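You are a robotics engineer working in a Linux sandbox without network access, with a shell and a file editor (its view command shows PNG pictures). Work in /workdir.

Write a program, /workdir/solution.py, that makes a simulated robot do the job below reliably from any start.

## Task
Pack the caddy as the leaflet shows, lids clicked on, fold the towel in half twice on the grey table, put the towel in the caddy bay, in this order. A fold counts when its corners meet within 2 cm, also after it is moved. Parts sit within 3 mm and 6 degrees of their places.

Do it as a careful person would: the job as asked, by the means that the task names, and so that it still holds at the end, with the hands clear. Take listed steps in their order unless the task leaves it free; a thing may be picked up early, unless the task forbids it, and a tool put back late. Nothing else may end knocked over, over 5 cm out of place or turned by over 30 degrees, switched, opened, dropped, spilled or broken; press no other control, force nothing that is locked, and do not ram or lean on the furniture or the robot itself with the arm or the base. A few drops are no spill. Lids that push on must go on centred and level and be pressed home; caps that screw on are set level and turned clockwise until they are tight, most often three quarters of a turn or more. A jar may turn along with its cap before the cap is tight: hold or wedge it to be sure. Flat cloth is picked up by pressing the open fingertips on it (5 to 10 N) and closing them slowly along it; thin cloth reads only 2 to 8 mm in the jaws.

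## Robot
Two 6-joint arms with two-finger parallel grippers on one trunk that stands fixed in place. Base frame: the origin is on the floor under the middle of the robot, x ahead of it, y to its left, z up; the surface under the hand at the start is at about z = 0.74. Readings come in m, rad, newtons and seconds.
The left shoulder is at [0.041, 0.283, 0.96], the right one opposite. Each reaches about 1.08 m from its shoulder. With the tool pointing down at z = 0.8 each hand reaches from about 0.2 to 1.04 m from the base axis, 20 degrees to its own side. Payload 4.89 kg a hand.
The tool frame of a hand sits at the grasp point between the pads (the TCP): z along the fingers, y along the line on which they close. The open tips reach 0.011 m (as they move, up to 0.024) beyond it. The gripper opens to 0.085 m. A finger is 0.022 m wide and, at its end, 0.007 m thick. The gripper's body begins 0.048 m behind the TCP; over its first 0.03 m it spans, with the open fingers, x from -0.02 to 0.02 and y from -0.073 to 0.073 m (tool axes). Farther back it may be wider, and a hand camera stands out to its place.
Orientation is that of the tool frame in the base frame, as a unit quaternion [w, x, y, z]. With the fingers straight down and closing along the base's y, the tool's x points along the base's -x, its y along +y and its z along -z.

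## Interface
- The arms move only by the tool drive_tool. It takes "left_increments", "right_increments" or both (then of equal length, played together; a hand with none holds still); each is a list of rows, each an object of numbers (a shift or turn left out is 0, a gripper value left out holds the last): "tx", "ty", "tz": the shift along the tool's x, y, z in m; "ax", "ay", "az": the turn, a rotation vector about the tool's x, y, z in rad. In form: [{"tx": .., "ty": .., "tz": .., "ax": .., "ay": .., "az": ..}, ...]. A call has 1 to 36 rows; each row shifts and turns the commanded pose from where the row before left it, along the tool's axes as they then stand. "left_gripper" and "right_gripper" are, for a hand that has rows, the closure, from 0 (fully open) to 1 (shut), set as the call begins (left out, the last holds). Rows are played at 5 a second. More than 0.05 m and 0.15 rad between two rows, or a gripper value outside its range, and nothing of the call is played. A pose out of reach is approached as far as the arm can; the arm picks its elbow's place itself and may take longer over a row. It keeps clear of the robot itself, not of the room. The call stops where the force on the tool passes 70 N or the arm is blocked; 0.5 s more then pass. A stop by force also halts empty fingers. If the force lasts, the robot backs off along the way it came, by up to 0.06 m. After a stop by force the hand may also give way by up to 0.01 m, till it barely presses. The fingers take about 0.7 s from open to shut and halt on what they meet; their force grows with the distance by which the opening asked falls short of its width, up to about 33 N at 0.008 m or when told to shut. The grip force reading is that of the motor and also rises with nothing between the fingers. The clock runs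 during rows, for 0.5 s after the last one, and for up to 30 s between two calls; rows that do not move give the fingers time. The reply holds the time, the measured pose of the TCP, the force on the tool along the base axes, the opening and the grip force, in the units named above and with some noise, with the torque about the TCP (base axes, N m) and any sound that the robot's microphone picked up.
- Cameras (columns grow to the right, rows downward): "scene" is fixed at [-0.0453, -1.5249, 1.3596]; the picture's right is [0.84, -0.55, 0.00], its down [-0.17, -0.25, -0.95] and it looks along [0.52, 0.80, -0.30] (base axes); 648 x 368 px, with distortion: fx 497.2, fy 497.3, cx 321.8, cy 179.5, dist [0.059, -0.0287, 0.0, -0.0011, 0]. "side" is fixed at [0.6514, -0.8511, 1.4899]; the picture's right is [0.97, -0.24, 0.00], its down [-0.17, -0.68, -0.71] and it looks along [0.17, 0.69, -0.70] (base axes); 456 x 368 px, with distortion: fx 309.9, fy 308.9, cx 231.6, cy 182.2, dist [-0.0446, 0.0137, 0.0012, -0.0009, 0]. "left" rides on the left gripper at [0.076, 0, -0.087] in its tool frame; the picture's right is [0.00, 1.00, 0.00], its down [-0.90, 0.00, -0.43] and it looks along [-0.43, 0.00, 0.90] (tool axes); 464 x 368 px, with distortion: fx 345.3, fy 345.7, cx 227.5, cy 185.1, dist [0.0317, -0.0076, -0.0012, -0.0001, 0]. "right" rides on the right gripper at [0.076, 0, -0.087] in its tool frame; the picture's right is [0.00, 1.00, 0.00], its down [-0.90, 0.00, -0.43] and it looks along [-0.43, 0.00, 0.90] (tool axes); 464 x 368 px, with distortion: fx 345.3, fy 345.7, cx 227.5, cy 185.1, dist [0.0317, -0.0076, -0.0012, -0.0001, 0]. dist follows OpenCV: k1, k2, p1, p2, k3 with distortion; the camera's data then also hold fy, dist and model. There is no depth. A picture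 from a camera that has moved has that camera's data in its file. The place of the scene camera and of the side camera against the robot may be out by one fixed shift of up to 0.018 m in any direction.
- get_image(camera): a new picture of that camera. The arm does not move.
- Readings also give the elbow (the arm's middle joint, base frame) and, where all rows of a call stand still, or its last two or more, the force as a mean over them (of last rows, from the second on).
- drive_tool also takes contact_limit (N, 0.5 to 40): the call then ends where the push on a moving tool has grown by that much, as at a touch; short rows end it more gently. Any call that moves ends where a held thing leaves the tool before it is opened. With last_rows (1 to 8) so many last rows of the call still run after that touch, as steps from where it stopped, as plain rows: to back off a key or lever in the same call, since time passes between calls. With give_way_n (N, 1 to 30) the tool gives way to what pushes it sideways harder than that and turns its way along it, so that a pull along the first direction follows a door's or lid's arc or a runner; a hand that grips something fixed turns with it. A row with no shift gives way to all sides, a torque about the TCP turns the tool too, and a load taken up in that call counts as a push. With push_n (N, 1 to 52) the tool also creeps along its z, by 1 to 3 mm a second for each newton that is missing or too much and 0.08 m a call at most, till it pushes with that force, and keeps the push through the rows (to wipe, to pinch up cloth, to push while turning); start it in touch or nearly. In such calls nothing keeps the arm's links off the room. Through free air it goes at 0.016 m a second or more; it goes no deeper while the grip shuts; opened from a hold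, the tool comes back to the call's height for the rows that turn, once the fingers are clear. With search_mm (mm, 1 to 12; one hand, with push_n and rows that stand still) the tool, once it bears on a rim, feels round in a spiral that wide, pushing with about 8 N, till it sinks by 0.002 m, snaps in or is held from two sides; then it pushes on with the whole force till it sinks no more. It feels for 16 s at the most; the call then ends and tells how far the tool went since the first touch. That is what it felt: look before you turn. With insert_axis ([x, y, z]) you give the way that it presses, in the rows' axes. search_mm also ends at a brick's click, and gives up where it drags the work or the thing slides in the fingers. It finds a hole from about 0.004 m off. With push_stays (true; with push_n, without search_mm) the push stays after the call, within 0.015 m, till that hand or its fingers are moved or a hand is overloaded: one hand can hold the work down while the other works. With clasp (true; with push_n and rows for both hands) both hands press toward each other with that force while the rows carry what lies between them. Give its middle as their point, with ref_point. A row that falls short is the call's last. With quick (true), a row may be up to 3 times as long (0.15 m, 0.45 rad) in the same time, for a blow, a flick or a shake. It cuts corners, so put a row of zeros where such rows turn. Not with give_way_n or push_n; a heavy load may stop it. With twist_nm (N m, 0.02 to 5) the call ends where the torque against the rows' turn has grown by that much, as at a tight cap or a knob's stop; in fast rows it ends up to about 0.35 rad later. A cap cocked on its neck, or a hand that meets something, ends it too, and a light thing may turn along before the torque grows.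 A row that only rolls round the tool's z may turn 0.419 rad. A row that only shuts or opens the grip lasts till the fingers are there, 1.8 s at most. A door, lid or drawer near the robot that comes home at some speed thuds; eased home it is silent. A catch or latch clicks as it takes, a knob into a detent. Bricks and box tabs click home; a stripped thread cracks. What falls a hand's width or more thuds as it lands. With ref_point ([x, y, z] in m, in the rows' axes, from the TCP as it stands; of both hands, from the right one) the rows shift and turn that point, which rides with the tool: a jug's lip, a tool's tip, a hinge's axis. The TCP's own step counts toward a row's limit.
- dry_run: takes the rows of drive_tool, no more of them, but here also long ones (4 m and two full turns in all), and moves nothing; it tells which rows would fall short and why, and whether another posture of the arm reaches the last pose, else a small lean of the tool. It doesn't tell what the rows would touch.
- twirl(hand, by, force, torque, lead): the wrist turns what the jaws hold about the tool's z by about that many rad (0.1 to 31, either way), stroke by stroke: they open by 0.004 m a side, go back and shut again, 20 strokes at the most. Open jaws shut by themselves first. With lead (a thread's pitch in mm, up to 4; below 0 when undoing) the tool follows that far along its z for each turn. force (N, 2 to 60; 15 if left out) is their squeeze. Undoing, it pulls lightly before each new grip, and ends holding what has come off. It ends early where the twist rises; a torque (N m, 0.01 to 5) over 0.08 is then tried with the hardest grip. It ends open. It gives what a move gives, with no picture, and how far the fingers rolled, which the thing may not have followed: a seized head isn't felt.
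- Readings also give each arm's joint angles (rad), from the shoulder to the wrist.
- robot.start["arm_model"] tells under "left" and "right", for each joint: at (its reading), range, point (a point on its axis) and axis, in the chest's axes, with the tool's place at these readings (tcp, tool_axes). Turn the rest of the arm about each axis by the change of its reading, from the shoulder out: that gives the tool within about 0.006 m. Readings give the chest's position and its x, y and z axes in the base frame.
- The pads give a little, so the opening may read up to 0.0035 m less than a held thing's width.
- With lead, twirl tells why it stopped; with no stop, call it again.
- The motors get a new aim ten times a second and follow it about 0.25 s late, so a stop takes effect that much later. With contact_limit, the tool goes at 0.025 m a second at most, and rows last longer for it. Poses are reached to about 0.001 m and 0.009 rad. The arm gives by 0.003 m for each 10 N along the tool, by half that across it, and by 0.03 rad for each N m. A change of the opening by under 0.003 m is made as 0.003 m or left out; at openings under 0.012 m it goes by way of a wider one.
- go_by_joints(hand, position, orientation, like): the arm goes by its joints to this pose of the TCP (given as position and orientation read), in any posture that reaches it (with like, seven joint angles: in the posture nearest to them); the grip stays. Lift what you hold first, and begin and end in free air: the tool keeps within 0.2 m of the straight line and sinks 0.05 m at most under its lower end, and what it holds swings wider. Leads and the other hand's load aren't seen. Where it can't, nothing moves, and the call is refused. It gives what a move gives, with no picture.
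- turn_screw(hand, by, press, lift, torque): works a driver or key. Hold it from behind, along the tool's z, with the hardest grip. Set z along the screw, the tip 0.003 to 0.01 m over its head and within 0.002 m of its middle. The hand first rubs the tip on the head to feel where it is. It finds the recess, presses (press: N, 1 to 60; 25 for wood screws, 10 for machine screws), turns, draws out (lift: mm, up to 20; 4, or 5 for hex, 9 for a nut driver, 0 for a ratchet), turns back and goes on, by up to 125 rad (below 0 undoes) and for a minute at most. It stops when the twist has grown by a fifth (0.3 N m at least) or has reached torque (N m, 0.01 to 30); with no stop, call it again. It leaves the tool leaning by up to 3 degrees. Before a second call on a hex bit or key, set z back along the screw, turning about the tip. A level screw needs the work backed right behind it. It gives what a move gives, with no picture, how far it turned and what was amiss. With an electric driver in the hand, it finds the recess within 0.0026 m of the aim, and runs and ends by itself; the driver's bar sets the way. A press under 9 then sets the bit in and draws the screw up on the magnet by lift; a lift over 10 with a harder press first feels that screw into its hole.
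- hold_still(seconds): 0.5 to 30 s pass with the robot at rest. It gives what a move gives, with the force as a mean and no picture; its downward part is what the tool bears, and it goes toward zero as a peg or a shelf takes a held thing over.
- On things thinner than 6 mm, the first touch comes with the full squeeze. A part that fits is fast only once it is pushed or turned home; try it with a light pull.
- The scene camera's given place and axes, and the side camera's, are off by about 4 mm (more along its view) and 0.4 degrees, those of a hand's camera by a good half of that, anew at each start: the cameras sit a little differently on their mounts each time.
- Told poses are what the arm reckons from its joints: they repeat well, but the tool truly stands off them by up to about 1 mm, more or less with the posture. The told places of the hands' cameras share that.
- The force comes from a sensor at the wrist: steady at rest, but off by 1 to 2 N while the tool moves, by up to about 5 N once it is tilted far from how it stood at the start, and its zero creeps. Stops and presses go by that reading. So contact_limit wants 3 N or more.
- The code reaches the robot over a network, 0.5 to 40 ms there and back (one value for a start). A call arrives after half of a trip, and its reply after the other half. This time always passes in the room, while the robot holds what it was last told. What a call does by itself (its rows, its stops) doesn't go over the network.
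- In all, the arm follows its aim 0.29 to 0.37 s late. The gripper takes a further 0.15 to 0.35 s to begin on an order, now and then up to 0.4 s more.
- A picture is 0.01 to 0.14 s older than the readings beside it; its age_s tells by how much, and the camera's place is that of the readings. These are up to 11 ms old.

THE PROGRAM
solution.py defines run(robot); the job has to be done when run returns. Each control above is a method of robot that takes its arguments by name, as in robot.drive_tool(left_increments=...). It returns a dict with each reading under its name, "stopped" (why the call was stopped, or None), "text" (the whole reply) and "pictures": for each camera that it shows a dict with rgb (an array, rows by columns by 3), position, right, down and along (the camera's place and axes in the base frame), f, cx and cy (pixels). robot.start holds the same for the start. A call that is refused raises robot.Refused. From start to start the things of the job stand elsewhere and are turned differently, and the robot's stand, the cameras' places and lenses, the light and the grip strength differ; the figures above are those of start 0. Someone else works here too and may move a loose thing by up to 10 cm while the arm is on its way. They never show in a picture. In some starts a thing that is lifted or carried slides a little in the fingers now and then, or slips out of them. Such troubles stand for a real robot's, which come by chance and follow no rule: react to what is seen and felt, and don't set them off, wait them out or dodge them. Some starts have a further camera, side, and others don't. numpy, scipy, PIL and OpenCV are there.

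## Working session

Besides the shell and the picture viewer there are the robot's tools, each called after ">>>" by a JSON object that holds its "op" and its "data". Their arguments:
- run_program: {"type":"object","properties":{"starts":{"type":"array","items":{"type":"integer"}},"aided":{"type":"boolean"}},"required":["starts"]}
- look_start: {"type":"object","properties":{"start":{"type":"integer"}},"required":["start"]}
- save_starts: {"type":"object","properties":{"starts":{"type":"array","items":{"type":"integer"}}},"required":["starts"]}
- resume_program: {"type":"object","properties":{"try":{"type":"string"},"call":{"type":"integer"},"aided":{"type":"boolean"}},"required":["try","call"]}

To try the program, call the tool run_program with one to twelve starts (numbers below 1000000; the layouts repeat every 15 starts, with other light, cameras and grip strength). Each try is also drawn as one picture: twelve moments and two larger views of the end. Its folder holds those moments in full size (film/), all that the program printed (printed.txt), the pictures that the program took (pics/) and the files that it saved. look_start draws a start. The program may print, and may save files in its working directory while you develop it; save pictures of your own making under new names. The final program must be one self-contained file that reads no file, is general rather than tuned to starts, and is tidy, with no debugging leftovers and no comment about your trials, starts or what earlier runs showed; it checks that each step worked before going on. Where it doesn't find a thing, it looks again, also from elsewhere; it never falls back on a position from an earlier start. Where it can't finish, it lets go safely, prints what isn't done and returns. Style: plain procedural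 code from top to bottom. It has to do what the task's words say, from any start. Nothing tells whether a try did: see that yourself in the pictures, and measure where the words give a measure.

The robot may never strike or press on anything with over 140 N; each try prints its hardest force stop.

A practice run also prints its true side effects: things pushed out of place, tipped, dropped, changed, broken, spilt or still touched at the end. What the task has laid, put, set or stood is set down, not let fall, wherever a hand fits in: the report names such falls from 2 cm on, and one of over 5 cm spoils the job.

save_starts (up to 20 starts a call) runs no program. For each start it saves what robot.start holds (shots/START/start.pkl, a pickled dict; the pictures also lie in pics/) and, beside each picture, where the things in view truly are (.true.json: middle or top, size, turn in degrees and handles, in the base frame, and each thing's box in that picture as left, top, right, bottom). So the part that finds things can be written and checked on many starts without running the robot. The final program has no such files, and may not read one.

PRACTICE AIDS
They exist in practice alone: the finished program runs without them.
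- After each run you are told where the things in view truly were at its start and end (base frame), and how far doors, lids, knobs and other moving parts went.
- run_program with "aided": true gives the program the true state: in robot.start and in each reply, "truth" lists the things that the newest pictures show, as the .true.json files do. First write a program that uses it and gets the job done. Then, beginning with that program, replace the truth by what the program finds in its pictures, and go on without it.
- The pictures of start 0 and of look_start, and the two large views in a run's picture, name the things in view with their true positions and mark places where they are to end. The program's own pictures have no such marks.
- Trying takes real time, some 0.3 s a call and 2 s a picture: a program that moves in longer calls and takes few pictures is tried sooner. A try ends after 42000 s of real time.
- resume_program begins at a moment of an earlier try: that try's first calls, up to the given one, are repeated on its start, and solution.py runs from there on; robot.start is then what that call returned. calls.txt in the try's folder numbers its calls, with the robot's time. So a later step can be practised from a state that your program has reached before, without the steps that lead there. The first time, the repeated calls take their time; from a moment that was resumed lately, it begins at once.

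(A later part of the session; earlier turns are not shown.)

```bash
cd /workdir && ls && wc -l src/*.py && cat build.sh && cat src/a_head.py src/b_motion.py
```

```text
__pycache__
build.sh
fake.py
final.py
geo.py
mont.py
off.py
pics
pk.py
runs
shots
solution.py
src
src_v1
start0
t_c.py
t_model.py
t_pack.py
t_plan.py
t_towel.py
t_vis.py
t_x.py
tl.sh
v
  166 src/a_head.py
   95 src/b_motion.py
  427 src/c_vision.py
  570 src/d_pack.py
   77 src/dev.py
  282 src/e_towel.py
   19 src/x1.py
   23 src/x2.py
   71 src/x3.py
   62 src/x_base.py
    9 src/z_run.py
 1801 total
#!/bin/bash
cd /workdir
cat src/a_head.py src/b_motion.py src/c_vision.py src/d_pack.py $(ls src/e_towel.py 2>/dev/null) src/z_run.py > final.py
cat final.py src/dev.py $@ > solution.py
python3 -m py_compile solution.py
"""Pack the training caddy, fold the towel in half twice and lay it in the caddy's bay.

Lengths are in metres and angles in radians.
A place is (x, y, heading) on the table.
A pose of a hand is (x, y, z, lean x, lean y, yaw): the tool points down, is turned by the yaw
and is then swung by the lean, a level vector that points where the fingertips swing to.
"""
import cv2
import numpy as np
from scipy.ndimage import maximum_filter1d, minimum_filter1d, uniform_filter1d
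from scipy.optimize import least_squares
from scipy.sparse import coo_matrix
from scipy.sparse.csgraph import dijkstra
from scipy.spatial import cKDTree
from scipy.spatial.transform import Rotation

TABLE = 0.74
HANDS = ("left", "right")
DEGREE = np.pi / 180

# The arms and grippers.
PAN_AXIS = {"left": np.array([0.06, 0.42, 0.96]), "right": np.array([0.06, -0.42, 0.96])}
INWARD = {"left": -0.134, "right": 0.134}
ARM, WRIST, TOOL = 0.817, 0.1, 0.242
FULL_OPENING = 0.085
POINTING_DOWN = np.diag([-1.0, 1.0, -1.0])

# The caddy, from the middle of its bay: x toward the bottle row, y to the left.
CADDY_FLOOR = TABLE + 0.004
ROW_X, ROW_TOP, PITCH = 0.1293, TABLE + 0.06, 0.068
POCKET = (-0.0253, -0.1635)
BAY_TOP = TABLE + 0.04
RACK_TOP = TABLE + 0.022

# The parts.
DIVIDER_HEIGHT, DIVIDER_GRIP = 0.076, 0.024
BOTTLE_HEIGHT, NECK = 0.14, 0.041
LID_WIDTH, LID_HEIGHT, SPOUT_TOP = 0.047, 0.017, 0.034
LID_SEAT = CADDY_FLOOR + BOTTLE_HEIGHT - 0.012
WATCH_LENGTH, WATCH_WIDTH, WATCH_HEIGHT, DISPLAY_X = 0.064, 0.049, 0.02, 0.0103
COLOURS = ("red", "yellow", "green", "orange")
WATCH, DIVIDER = ("stopwatch", "black"), ("divider", "grey")

# The room that the parts take: half sides, rounding and height.
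SIZES = {"bottle": (0.0, 0.0, 0.028, BOTTLE_HEIGHT), "lid": (0.0, 0.0, 0.024, SPOUT_TOP),
         "stopwatch": (0.014, 0.006, 0.018, WATCH_HEIGHT)}

# Hue (degrees), its tolerance, and the least and most saturation.
PAINT = {"red": (358, 8, 0.58, 1.0), "orange": (16, 9, 0.62, 1.0), "yellow": (45, 13, 0.6, 1.0),
         "green": (128, 30, 0.4, 1.0), "blue": (210, 22, 0.27, 1.0), "pink": (343, 20, 0.2, 0.8),
         "brown": (31, 12, 0.35, 0.8)}

state = {}


class Trouble(Exception):
    """A step did not go as meant."""


# ---------------------------------------------------------------- geometry

def heading(angle):
    return np.array([np.cos(angle), np.sin(angle)])


def bearing(vector):
    return np.arctan2(vector[1], vector[0])


def wrapped(angle, period=2 * np.pi):
    return (angle + period / 2) % period - period / 2


def length(vector):
    return np.linalg.norm(vector, axis=-1)


def unit(vector):
    return vector / np.maximum(length(vector), 1e-12)[..., None]


def placed(place, points):
    """Points of a thing's own frame in the base frame; heights stay as they are."""
    points = np.array(points, float)
    c, s = heading(place[2])
    points[..., :2] = points[..., :2] @ np.array([[c, s], [-s, c]]) + place[:2]
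    return points


def relative(place, points):
    """Table points of the base frame in a thing's own frame."""
    return placed((0.0, 0.0, -place[2]), np.asarray(points)[..., :2] - place[:2])


def pose_at(point, yaw=0.0, tilt=0.0):
    """The pose with the TCP at a point and the fingertips swung away from the hand's camera."""
    return np.array([*point, *(tilt * heading(yaw)), yaw], float)


def swing(lean):
    return Rotation.from_rotvec(lean @ [[0.0, -1.0, 0.0], [1.0, 0.0, 0.0]]).as_matrix()


def tool_axes(pose):
    return swing(pose[..., 3:5]) @ Rotation.from_rotvec(pose[..., 5:] * [0.0, 0.0, 1.0]).as_matrix() @ POINTING_DOWN


def shifted(pose, shift):
    return pose + np.array([*shift, 0.0, 0.0, 0.0])


def raised(pose, by):
    return shifted(pose, (0.0, 0.0, by))


def at_height(pose, z):
    return raised(pose, z - pose[2])


def backed(pose, by):
    return shifted(pose, -by * tool_axes(pose)[:, 2])


def tip_reach(opening):
    """How far the fingertips stand beyond the TCP."""
    return np.sqrt(0.057 ** 2 - (opening / 2 - 0.005) ** 2) - 0.0325


def tips_at(point, yaw, tilt, opening):
    """The pose that has the middle between the fingertips at a point."""
    return backed(pose_at(point, yaw, tilt), tip_reach(opening))


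def outward_yaw(hand, point):
    """The heading of the upright plane in which an arm reaches out to a point."""
    offset = point[:2] - PAN_AXIS[hand][:2]
    return bearing(offset) - np.arcsin(INWARD[hand] / length(offset))


def wrist_joints(hand, pose):
    """The middles of the three wrist joints, from the hand back to the forearm."""
    along = tool_axes(pose)[:, 2]
    last = pose[:3] - TOOL * along
    across = np.array([*heading(outward_yaw(hand, last) + np.pi / 2), 0.0])
    middle = last - WRIST * unit(np.cross(along, across))
    return np.array([last, middle, middle - INWARD[hand] * across])


def spare_reach(hand, pose):
    """How much of the arm's length is left over at a pose; below zero it can't be reached."""
    last, middle, first = wrist_joints(hand, pose)
    if tool_axes(pose)[:, 0] @ unit(middle - last) < np.cos(165 * DEGREE):
        return -1.0
    return ARM - length(first - PAN_AXIS[hand])


def within_reach(hand, pose, spare=0.012):
    """The pose, drawn toward the shoulder as far as the arm needs it."""
    inward = -unit(pose[:2] - PAN_AXIS[hand][:2])
    for _ in range(150):
        if spare_reach(hand, pose) >= spare:
            break
        pose = shifted(pose, (*(0.003 * inward), 0.0))
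    return pose


# ---------------------------------------------------------------- moving

def reading(hand, name):
    return np.array(state["reply"][f"{hand}_{name}"], float)


def pose_of(hand):
    w, x, y, z = reading(hand, "orientation")
    axes = Rotation.from_quat([x, y, z, w]).as_matrix()
    lean = unit(axes[:2, 2]) * np.arctan2(length(axes[:2, 2]), -axes[2, 2])
    return np.array([*reading(hand, "position"), *lean, bearing(-(swing(lean).T @ axes)[:, 0])])


def tips_of(hand):
    return backed(pose_of(hand), -tip_reach(reading(hand, "opening")))[:3]


def row_between(first, second):
    axes = tool_axes(first)
    turn = Rotation.from_matrix(axes.T @ tool_axes(second)).as_rotvec()
    values = [*(axes.T @ (second[:3] - first[:3])), *turn]
    return {name: float(value) for name, value in zip(("tx", "ty", "tz", "ax", "ay", "az"), values)}


def drive(rows, openings, **options):
    """Play rows for one hand or both; True if they all ran."""
    for hand, opening in openings.items():
        options[hand + "_gripper"] = float(np.clip(1 - opening / FULL_OPENING, 0.0, 1.0))
    for first in range(0, len(next(iter(rows.values()))), 36):
        part = {hand + "_increments": rows[hand][first:first + 36] for hand in rows}
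        state["reply"] = state["robot"].drive_tool(**part, **options)
        state["heard"] += " ".join(line for line in state["reply"]["text"].splitlines() if line.startswith("heard"))
        if state["held"] and "left the tool" in str(state["reply"]["stopped"]):
            state["held"] = None
            raise Trouble("what the hand held slipped out of the fingers")
        if state["reply"]["stopped"]:
            return False
    return True


def follow(paths, step=0.045, rest=0, openings=None, **options):
    """Take each hand through its poses, in step with the other; True if nothing stopped them."""
    now = {hand: pose_of(hand) for hand in paths}
    rows = {hand: [] for hand in paths}
    for goals in zip(*paths.values()):
        changes = {hand: goal - now[hand] for hand, goal in zip(paths, goals)}
        count = 1
        for change in changes.values():
            turn = np.hypot(length(change[3:5]), change[5])
            count = max(count, int(np.ceil(max(length(change[:3]) / step, turn / 0.135))))
        for hand, change in changes.items():
            poses = [now[hand] + change * k / count for k in range(count + 1)]
            rows[hand] += [row_between(a, b) for a, b in zip(poses, poses[1:])]
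            now[hand] = poses[-1]
    rows = {hand: rows[hand] + [{"tx": 0.0}] * rest for hand in rows}
    return drive(rows, openings or {}, **options)


def move_hands(paths, **options):
    """Go through free air and make sure that the hands got there."""
    while not follow(paths, **options):
        if "left the tool" not in state["reply"]["stopped"]:
            raise Trouble("a move was stopped: " + state["reply"]["stopped"])
    for hand, path in paths.items():
        if length(pose_of(hand)[:3] - path[-1][:3]) > 0.02:
            raise Trouble(f"the {hand} hand fell short of its goal")


def move(hand, *poses, opening=None, **options):
    move_hands({hand: poses}, openings={} if opening is None else {hand: opening}, **options)


def settle(hand, pose):
    """Take out what is left between the hand and a pose close by."""
    for _ in range(3):
        if length(pose_of(hand)[:2] - pose[:2]) < 0.00025:
            break
        move(hand, pose, rest=1)


def feel(hand, pose, limit=5.0, step=0.004):
    """Go slowly toward a pose; True if the hand met something on the way."""
    return not follow({hand: [pose]}, step=step, contact_limit=limit)


def wait(hands, count, opening=None, **options):
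    openings = {} if opening is None else {hand: opening for hand in hands}
    return drive({hand: [{"tx": 0.0}] * count for hand in hands}, openings, **options)


def set_jaws(hand, opening):
    wait([hand], 1, opening)
    return float(reading(hand, "opening"))
```

```bash
cd /workdir && cat src/c_vision.py
```

```text
# ---------------------------------------------------------------- seeing

def make_view(picture, hand, pose, opening):
    """A picture without distortion or colour cast, with its camera and what the fingers hide."""
    lens = np.array([[picture["f"], 0, picture["cx"]], [0, picture.get("fy", picture["f"]), picture["cy"]],
                     [0, 0, 1.0]])
    size = picture["rgb"].shape[1::-1]
    maps = cv2.initUndistortRectifyMap(lens, np.array(picture.get("dist", np.zeros(5)), float), None, lens,
                                       size, cv2.CV_32FC1)
    rgb = cv2.remap(picture["rgb"].astype(np.float32), *maps, cv2.INTER_CUBIC, borderMode=cv2.BORDER_REPLICATE)
    view = {"hand": hand, "lens": lens, "size": size, "position": np.array(picture["position"], float),
            "axes": np.array([picture["right"], picture["down"], picture["along"]], float)}
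    view["clear"] = np.zeros(size[::-1], np.uint8)
    view["clear"][3:-3, 3:-3] = 1
    for side in (-1, 1):
        finger = [(x * half, side * (opening / 2 + y), tip_reach(opening) + z) for x in (-1, 1)
                  for half, y, z in ((0.013, -0.002, 0.001), (0.013, 0.009, 0.001), (0.014, 0.021, -0.025),
                                     (0.018, 0.062 - opening / 3, -0.06), (0.013, -0.003, -0.06))]
        corners = project(view, pose[:3] + np.array(finger) @ tool_axes(pose).T)
        cv2.fillConvexPoly(view["clear"], cv2.convexHull(corners.astype(np.int32)), 0)
    if hand not in state["white"]:
        pixels = cv2.blur(rgb, (5, 5))[view["clear"] > 0]
        top = pixels.max(1)
        grey = np.median(pixels[(pixels.min(1) > 0.78 * top) & (top > 50) & (top < 235)], axis=0)
        state["white"][hand] = (grey / grey.mean()).astype(np.float32)
    view["rgb"] = np.maximum(rgb, 0) / state["white"][hand]
    view["grey"] = view["rgb"].mean(2)
    view["hsv"] = cv2.cvtColor(cv2.GaussianBlur(view["rgb"], (0, 0), 0.8), cv2.COLOR_RGB2HSV)
    return view


def look(hand):
    picture = state["robot"].get_image(camera=hand)["pictures"][hand]
    return make_view(picture, hand, pose_of(hand), float(reading(hand, "opening")))


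def camera(view):
    """Position and axes of the view's camera, put right by what is known of its mount."""
    mount = state["mount"][view["hand"]]
    return view["position"] + mount[:3] @ view["axes"], Rotation.from_rotvec(mount[3:]).as_matrix() @ view["axes"]


def project(view, points):
    position, axes = camera(view)
    seen = (np.asarray(points, float) - position) @ (view["lens"] @ axes).T
    return seen[..., :2] / np.maximum(seen[..., 2:], 0.01)


def on_level(view, pixels, z):
    """Where the lines of sight through pixels meet the level plane at height z."""
    position, axes = camera(view)
    pixels = np.asarray(pixels, float)
    sight = np.concatenate([pixels, np.ones_like(pixels[..., :1])], -1) @ np.linalg.inv(view["lens"] @ axes).T
    return (position + sight * (z - position[2]) / np.minimum(sight[..., 2:], -1e-6))[..., :2]


def sample(image, pixels):
    pixels = np.asarray(pixels, np.float32)
    flat = pixels.reshape(-1, pixels.shape[-2], 2)
    values = cv2.remap(image.astype(np.float32), flat[..., 0], flat[..., 1], cv2.INTER_LINEAR)
    return values.reshape(pixels.shape[:-1] + image.shape[2:])


def plan_grid(middle, half_x, half_y, cell):
    """Table points as a picture: x grows with the row and y with the column."""
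    xs, ys = (np.arange(-half, half, cell) for half in (half_x, half_y))
    return np.stack(np.meshgrid(xs + middle[0], ys + middle[1], indexing="ij"), -1)


def plan_view(view, image, grid, z):
    return sample(image, project(view, np.dstack([grid, np.full(grid.shape[:2], z)])))


def painted(view, colour):
    hue, tolerance, least, most = PAINT[colour]
    h, s, v = cv2.split(view["hsv"])
    return ((np.abs(wrapped(h - hue, 360)) < tolerance) & (s > least) & (s <= most) & (v > 14)
            & (view["clear"] > 0)).astype(np.uint8)


def tint(view, colour):
    """How much of a colour each pixel has, in a measure that mixes evenly across a blurred edge."""
    pure = cv2.cvtColor(np.array([[[PAINT[colour][0], 1, 1]]], np.float32), cv2.COLOR_HSV2RGB)[0, 0]
    return view["rgb"] @ unit(pure - pure.mean())


def blobs(mask, least):
    """The pixels (column, row) of each patch of a mask, the largest first."""
    count, labels, stats, _ = cv2.connectedComponentsWithStats(mask.astype(np.uint8))
    order = sorted(range(1, count), key=lambda k: -stats[k, cv2.CC_STAT_AREA])
    return [np.argwhere(labels == k)[:, ::-1] for k in order if stats[k, cv2.CC_STAT_AREA] >= least]


def disc_mean(image, radius):
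    reach = int(np.ceil(radius))
    disc = (np.hypot(*np.mgrid[-reach:reach + 1, -reach:reach + 1]) <= radius).astype(np.float32)
    return cv2.filter2D(image.astype(np.float32), -1, disc / disc.sum(), borderType=cv2.BORDER_CONSTANT)


# A shape is a list of convex parts; each part is given by the closed loops that span it.

def loop(corners, spacing):
    corners = np.array(corners, float)
    return np.concatenate([np.linspace(a, b, max(1, int(length(b - a) / spacing)), endpoint=False)
                           for a, b in zip(corners, np.roll(corners, -1, 0))])


def box_part(x0, x1, y0, y1, heights, spacing):
    return [loop([(x0, y0, z), (x1, y0, z), (x1, y1, z), (x0, y1, z)], spacing) for z in heights]


def round_shape(profile):
    angles = np.arange(60) * np.pi / 30
    rings = [np.c_[radius * heading(angles).T, np.full(60, z)] for radius, z in profile]
    return [[a, b] for a, b in zip(rings, rings[1:])]


def caddy_shape():
    return [box_part(-0.096, 0.1, -0.1375, 0.1375, (TABLE, BAY_TOP), 0.005),
            box_part(0.094, 0.165, -0.1375, 0.1375, (TABLE, ROW_TOP), 0.005),
            box_part(-0.064, 0.0134, -0.1925, -0.135, (TABLE, TABLE + 0.0125), 0.005)]


def bottle_shape(foot):
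    profile = [(0.028, z) for z in np.arange(0.003, 0.065, 0.01)]
    profile += [(0.027, 0.072), (0.025, 0.087), (0.027, 0.102), (0.028, 0.112), (NECK / 2, 0.124),
                (NECK / 2, 0.132), (NECK / 2, BOTTLE_HEIGHT)]
    return round_shape([(radius, foot + z) for radius, z in profile])


def lid_shape(foot):
    return round_shape([(LID_WIDTH / 2, foot), (LID_WIDTH / 2, foot + LID_HEIGHT - 0.001)])


def display_shape(foot):
    return [box_part(DISPLAY_X - 0.0083, DISPLAY_X + 0.0083, -0.0174, 0.0174, [foot + WATCH_HEIGHT], 0.001)]


def divider_shape(foot):
    """The bright upper edge of a divider: its top and the two bevels."""
    edge = [(-0.0315, 0.056), (-0.0157, DIVIDER_HEIGHT), (0.0157, DIVIDER_HEIGHT), (0.0315, 0.056)]
    return [[loop([(x0, -0.0015, foot + z0), (x1, -0.0015, foot + z1), (x1, 0.0015, foot + z1),
                   (x0, 0.0015, foot + z0)], 0.0007)] for (x0, z0), (x1, z1) in zip(edge, edge[1:])]


def outline(view, shape, place):
    """The points of a shape on its outline in a view, and the outward direction there."""
    fine = 3
    filled = np.zeros((view["size"][1] * fine, view["size"][0] * fine), np.uint8)
    points, ahead = [], []
    for part in shape:
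        corners = (project(view, placed(place, np.concatenate(part))) + 0.5) * fine - 0.5
        cv2.fillConvexPoly(filled, cv2.convexHull(np.round(corners * 16).astype(np.int32)), 1, shift=4)
        for ring in part:
            points.append((ring + np.roll(ring, -1, 0)) / 2)
            ahead.append(np.roll(ring, -1, 0))
    points, ahead = np.concatenate(points), np.concatenate(ahead)
    pixels = project(view, placed(place, points))
    normals = unit(project(view, placed(place, ahead)) - pixels)[:, ::-1] * [1, -1]
    outer, inner = (sample(filled, (pixels + way * 0.7 * normals + 0.5) * fine - 0.5) > 0.5 for way in (1, -1))
    normals[outer] *= -1
    keep = (outer != inner) & (sample(view["clear"], pixels) > 0.99)
    return points[keep], pixels[keep], normals[keep]


def find_edges(view, colour, pixels, normals, search):
    """How far out along each normal the thing ends, in pixels; not a number where that isn't seen.

    The thing is known by its colour or by being "light" or "dark" against what is around it.
    """
    steps = np.arange(-search - 2, search + 2.01, 0.5)
    lines = pixels[:, None] + steps[:, None] * normals[:, None]
    image = tint(view, colour) if colour in PAINT else view["grey"] * (1 if colour == "light" else -1)
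    profile = sample(cv2.GaussianBlur(image, (0, 0), 0.7), lines)
    fall = (profile[:, :-2] - profile[:, 2:]) * (sample(view["clear"], lines)[:, 1:-1] > 0.99)
    if colour in PAINT:
        mask = painted(view, colour)
        inside, outside = (sample(mask, lines[:, 1:-1] + way * 2.5 * normals[:, None]) for way in (-1, 1))
        allowed = (inside > 0.5) & (outside < 0.5)
    else:
        allowed = np.ones(fall.shape, bool)
    allowed[:, :2] = allowed[:, -2:] = False
    rows = np.arange(len(pixels))
    best = np.clip(np.argmax(fall * allowed, 1), 1, fall.shape[1] - 2)
    before, peak, after = (fall[rows, best + k] for k in (-1, 0, 1))
    offsets = steps[best + 1] + 0.25 * (after - before) / np.maximum(2 * peak - before - after, 1e-6)
    good = allowed[rows, best] & (peak >= np.maximum(before, after)) & (peak > (1.5 if colour in PAINT else 3.0))
    return np.where(good, offsets - 0.3 * (colour in PAINT), np.nan)


def fit(views, shape, colour, place, searches=(12, 5, 2.5), free="xyh"):
    """Fit a shape's outline to the edges in views.

    What may change: x, y, the heading (h), the height (z) and the mount of the views' camera (m).
    Gives the place, the change of height and the share of the outline that lies on an edge.
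    """
    hand = views[0]["hand"]
    values = np.array([*place, 0.0, *state["mount"][hand]])
    chosen = np.array([name in free for name in "xyhzmmmmmm"])
    expected = np.array([0.05, 0.05, 0.3, 0.02, 0.003, 0.003, 0.003, 0.006, 0.006, 0.006])
    centre = np.array([*place, 0.0, *np.zeros(6)])
    share = 0.0

    def misses(trial, marks):
        values[chosen] = trial
        state["mount"][hand] = values[4:].copy()
        return np.concatenate([((project(view, placed(values, points + [0, 0, values[3]])) - edges) * normals).sum(1)
                               for view, points, edges, normals in marks] + [((values - centre) / expected)[chosen]])

    for search in searches:
        marks, total = [], 0
        lifted = [[ring + [0, 0, values[3]] for ring in part] for part in shape]
        for view in views:
            points, pixels, normals = outline(view, lifted, values)
            if len(points) < 10:
                continue
            offsets = find_edges(view, colour, pixels, normals, search)
            seen = ~np.isnan(offsets)
            total += len(points)
            marks.append((view, points[seen] - [0, 0, values[3]], (pixels + offsets[:, None] * normals)[seen],
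                          normals[seen]))
        if sum(len(mark[1]) for mark in marks) < 12:
            return values[:3], values[3], 0.0
        best = least_squares(misses, values[chosen], args=(marks,), loss="cauchy", f_scale=search / 4,
                             x_scale=expected[chosen], max_nfev=25).x
        share = np.sum(np.abs(misses(best, marks)[:-chosen.sum()]) < 1.5) / total
    return values[:3], values[3], share


# ---------------------------------------------------------------- finding the things

def table_grid(cell):
    return plan_grid((0.87, -0.12), 0.3, 0.78, cell)


def ground(point):
    """The height of the table, or of the caddy's floor, at a point."""
    point = relative(state["caddy"], point)
    inside = np.all(np.abs(point - (0.034, 0.0)) < (0.129, 0.136)) or np.all(np.abs(point - POCKET) < (0.036, 0.027))
    return CADDY_FLOOR if inside else TABLE


def caddy_only(view):
    """The view without the bottles and lids that may stand before the caddy's outline."""
    covered = cv2.dilate(sum(painted(view, colour) for colour in COLOURS), np.ones((13, 13), np.uint8))
    return {**view, "clear": view["clear"] * (covered == 0)}


def find_caddy(view):
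    """The caddy's place: blue just inside its outline and not just outside."""
    view, grid, guesses = caddy_only(view), table_grid(0.005), []
    blue, clear = (plan_view(view, image, grid, TABLE + 0.03) for image in (painted(view, "blue"), view["clear"]))
    for angle in np.arange(-30, 31, 4) * DEGREE:
        points = relative((0.0, 0.0, angle), plan_grid((0.0, 0.0), 0.25, 0.25, 0.005))
        outside = (np.abs(points - (0.0345, 0.0)) - (0.1305, 0.1375)).max(-1)
        scores = cv2.filter2D(2 * blue - clear, -1, -np.sign(outside) * (np.abs(outside) < 0.03),
                              borderType=cv2.BORDER_CONSTANT)
        guesses.append((scores.max(), *grid[np.unravel_index(np.argmax(scores), scores.shape)], angle))
    place, _, share = fit([view], caddy_shape(), "blue", max(guesses)[1:], (16, 10, 5, 2.5))
    return place if share > 0.55 and len(outline(view, caddy_shape(), place)[0]) > 80 else None


def round_part(kind, foot):
    return bottle_shape(foot) if kind == "bottle" else lid_shape(foot)


def find_round(views, kind, colour):
    """The place of the bottle or the lid of a colour, outside the caddy's bottle row."""
    cell = 0.003
    grid = table_grid(cell)
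    inside, seen, around = np.zeros((3, *grid.shape[:2]))
    for view in views:
        mask = painted(view, colour)
        for z in ((0.015, 0.045, 0.075, 0.11, 0.135) if kind == "bottle" else (0.01,)):
            paint, clear = (plan_view(view, image, grid, TABLE + z) for image in (mask, view["clear"]))
            inside += disc_mean(paint, 0.022 / cell)
            seen += disc_mean(clear, 0.022 / cell)
            if kind == "lid":
                around += (25 * disc_mean(paint, 0.04 / cell) - 16 * disc_mean(paint, 0.032 / cell)) / 9
    score = (inside - 2 * around) / (seen + (1.0 if kind == "bottle" else 0.2))
    score[np.all(np.abs(relative(state["caddy"], grid) - (ROW_X, 0.0)) < (0.05, 0.15), axis=-1)] = 0
    for _ in range(3):
        point = grid[np.unravel_index(np.argmax(score), score.shape)]
        if score.max() < 0.4:
            break
        score[length(grid - point) < 0.03] = 0
        for view in views:
            place, _, share = fit([view], round_part(kind, ground(point)), colour, (*point, 0.0), (8, 4, 2.5), "xy")
            if share > 0.5 and length(place[:2] - point) < 0.015:
                return place
    return None


def find_watch(view, foot=TABLE):
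    """The stopwatch's place, heading toward its buttons: a light display off the middle of a black case."""
    grid = table_grid(0.0015)
    grey, clear = (plan_view(view, image, grid, foot + WATCH_HEIGHT) for image in (view["grey"], view["clear"]))
    red = plan_view(view, tint(view, "red") * painted(view, "red"), grid, foot + WATCH_HEIGHT / 2)
    dark = cv2.morphologyEx(grey, cv2.MORPH_OPEN, cv2.getStructuringElement(cv2.MORPH_ELLIPSE, (15, 15)))
    found = []
    for patch in blobs((grey > 1.7 * dark + 12) & (clear > 0.99), 130):
        middle, sides, angle = cv2.minAreaRect(grid[patch[:, 1], patch[:, 0]].astype(np.float32))
        if not (0.028 < max(sides) < 0.042 and 0.011 < min(sides) < 0.024):
            continue
        angle = angle * DEGREE + (np.pi / 2 if sides[0] > sides[1] else 0.0)
        signs = []
        for way in (angle, angle + np.pi):
            ahead, aside = np.moveaxis(relative((*middle, way), grid), -1, 0)
            buttons = np.hypot(ahead - 0.024, np.abs(aside) - 0.0105) < 0.005
            beyond_case = (np.abs(ahead - 0.034) < 0.004) & (np.abs(aside) < 0.01)
            signs.append(red[buttons].max(initial=0) + grey[beyond_case].sum() / 70)
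        angle += np.pi * np.argmax(signs)
        place, _, share = fit([view], display_shape(foot), "light",
                              (*(middle - DISPLAY_X * heading(angle)), wrapped(angle)), (4, 2.5))
        if share > 0.7:
            found.append((max(signs) - min(signs), place))
    return max(found, key=lambda item: item[0])[1] if found else None


def find_rack(view):
    """The place of the wooden rack behind the caddy, heading along its grooves."""
    grid = table_grid(0.002)
    wood = plan_view(view, painted(view, "brown"), grid, TABLE + 0.015) > 0.5
    wood = cv2.morphologyEx(wood.astype(np.uint8), cv2.MORPH_CLOSE, np.ones((9, 9), np.uint8))
    for patch in blobs(cv2.morphologyEx(wood, cv2.MORPH_OPEN, np.ones((9, 9), np.uint8)), 400):
        middle, sides, angle = cv2.minAreaRect(grid[patch[:, 1], patch[:, 0]].astype(np.float32))
        if 0.06 < max(sides) < 0.13 and 0.025 < min(sides) < 0.07:
            return np.array([*middle, wrapped(angle * DEGREE + (np.pi / 2 if sides[0] > sides[1] else 0.0), np.pi)])
    return None


def find_dividers(view, rack):
    """The places of the dividers in a view along the rack: thin light edges of a known course."""
    xs = np.linspace(-0.03, 0.03, 21)
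    course = np.c_[xs, 0 * xs, CADDY_FLOOR + DIVIDER_HEIGHT - np.maximum(np.abs(xs) - 0.0157, 0) * 1.27]
    grid = plan_grid((0.0, 0.0), 0.036, 0.06, 0.001)
    grey = cv2.GaussianBlur(view["grey"], (0, 0), 1.0)
    angles = rack[2] + np.arange(-12, 13, 3) * DEGREE
    scores = []
    for angle in angles:
        points = np.pad(placed(rack, grid), ((0, 0), (0, 0), (0, 1)))[:, :, None] + placed((0, 0, angle), course)
        across = np.array([*(0.0035 * heading(angle + np.pi / 2)), 0.0])
        edge, *flanks = (sample(grey, project(view, points + side * across)) for side in (0, -1, 1))
        scores.append(np.tanh(5 * (edge / (np.maximum(*flanks) + 1) - 1)).mean(-1))
    scores, found = np.array(scores), []
    for _ in range(3):
        k, row, column = np.unravel_index(np.argmax(scores), scores.shape)
        if scores[k, row, column] < 0.25:
            break
        scores[:, np.abs(grid[..., 1] - grid[row, column, 1]) < 0.025] = 0
        place, _, share = fit([view], divider_shape(CADDY_FLOOR), "light", (*placed(rack, grid[row, column]), angles[k]),
                              (3, 2, 1.5))
        if share > 0.5:
            found.append(place)
    return sorted(found, key=lambda place: place[1])


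def towel_plan(view, cell, z=TABLE + 0.005):
    """A plan of the table, and in it the mask of the towel and of what the view shows."""
    grid = plan_grid((0.8, 0.0), 0.35, 0.7, cell)
    mask = painted(view, "pink") & ((view["hsv"][..., 1] < 0.62) | (painted(view, "red") == 0))
    cloth, clear = (plan_view(view, image, grid, z) for image in (mask, view["clear"]))
    return grid, cv2.morphologyEx((cloth > 0.5).astype(np.uint8), cv2.MORPH_OPEN, np.ones((3, 3), np.uint8)), clear > 0.99


def find_towel(view, cell):
    """Points all over the towel."""
    grid, cloth, _ = towel_plan(view, cell)
    patches = blobs(cloth, 0.008 / cell ** 2)
    return grid[patches[0][:, 1], patches[0][:, 0]] if patches else None


def towel_outline(view, z=TABLE + 0.005):
    """The towel's outline, anticlockwise in steps of a millimetre, and which of its points are truly seen."""
    grid, cloth, clear = towel_plan(view, 0.001, z)
    contours = cv2.findContours(cloth, cv2.RETR_EXTERNAL, cv2.CHAIN_APPROX_NONE)[0]
    contour = max(contours, key=cv2.contourArea, default=None)
    if contour is None or cv2.contourArea(contour) < 600:
        raise Trouble("can't see the towel")
    columns, rows = contour[:, 0].T
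    points = uniform_filter1d(grid[rows, columns], 3, axis=0, mode="wrap")
    seen = cv2.erode(clear.astype(np.uint8), np.ones((7, 7), np.uint8))[rows, columns] > 0
    gone = np.concatenate([[0.0], np.cumsum(length(np.diff(points, axis=0)))])
    index = np.searchsorted(gone, np.arange(0.0, gone[-1], 0.001))
    return points[index], seen[index]


def towel_corners(points, seen, span=40):
    """The outward corners of an outline: the tip, the two edges' ways from it, its angle and its crookedness."""
    before, after = np.roll(points, span // 2, 0) - points, np.roll(points, -(span // 2), 0) - points
    angles = (bearing(before.T) - bearing(after.T)) % (2 * np.pi)
    corners = []
    for k in np.flatnonzero((angles < 135 * DEGREE) & (angles <= minimum_filter1d(angles, span, mode="wrap"))):
        sides = [np.take(np.arange(len(points)), k + way * np.arange(6, span), mode="wrap") for way in (1, -1)]
        sides = [points[side[seen[side]]] for side in sides]
        if not seen[k] or min(map(len, sides)) < 12:
            continue
        lines = [np.linalg.svd(side - side.mean(0), full_matrices=False) for side in sides]
        ways = np.array([axes[0] * np.sign(axes[0] @ (side.mean(0) - points[k])) for side, (_, _, axes) in zip(sides, lines)])
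        normals = np.array([axes[1] for _, _, axes in lines])
        tip = np.linalg.lstsq(normals, [normal @ side.mean(0) for normal, side in zip(normals, sides)], rcond=None)[0]
        corners.append({"tip": tip if length(tip - points[k]) < 0.006 else points[k], "ways": ways,
                        "angle": np.arccos(np.clip(ways[0] @ ways[1], -1, 1)), "index": k,
                        "crooked": max(spread[1] for _, spread, _ in lines) / np.sqrt(span) + length(tip - points[k]) / 5})
    return corners


def read_leaflet(view):
    """The colours of the four round bottle tops in the leaflet's plan, from the robot's left."""
    blue = painted(view, "blue") | (view["grey"] < 0.45 * np.percentile(view["grey"], 90))
    spots = []
    for colour in COLOURS:
        hue, tolerance = PAINT[colour][:2]
        h, s, _ = cv2.split(view["hsv"])
        for patch in blobs((np.abs(wrapped(h - hue, 360)) < tolerance + 2) & (s > 0.45) & (view["clear"] > 0), 50):
            middle, radius = cv2.minEnclosingCircle(patch.astype(np.float32))
            ring = np.array(middle) + (1.2 * radius + 1) * heading(np.arange(24) * np.pi / 12).T
            if len(patch) > 0.55 * np.pi * radius ** 2 and sample(blue, ring).mean() > 0.5:
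                spots.append((colour, np.array(middle), radius))
    for _, middle, radius in spots:
        row = [(on_level(view, pixel, TABLE)[1], colour) for colour, pixel, _ in spots
               if length(pixel - middle) < 9.5 * radius and abs(pixel[1] - middle[1]) < 1.5 * radius]
        if sorted(colour for _, colour in row) == sorted(COLOURS):
            return [colour for _, colour in sorted(row, reverse=True)]
    return None
```

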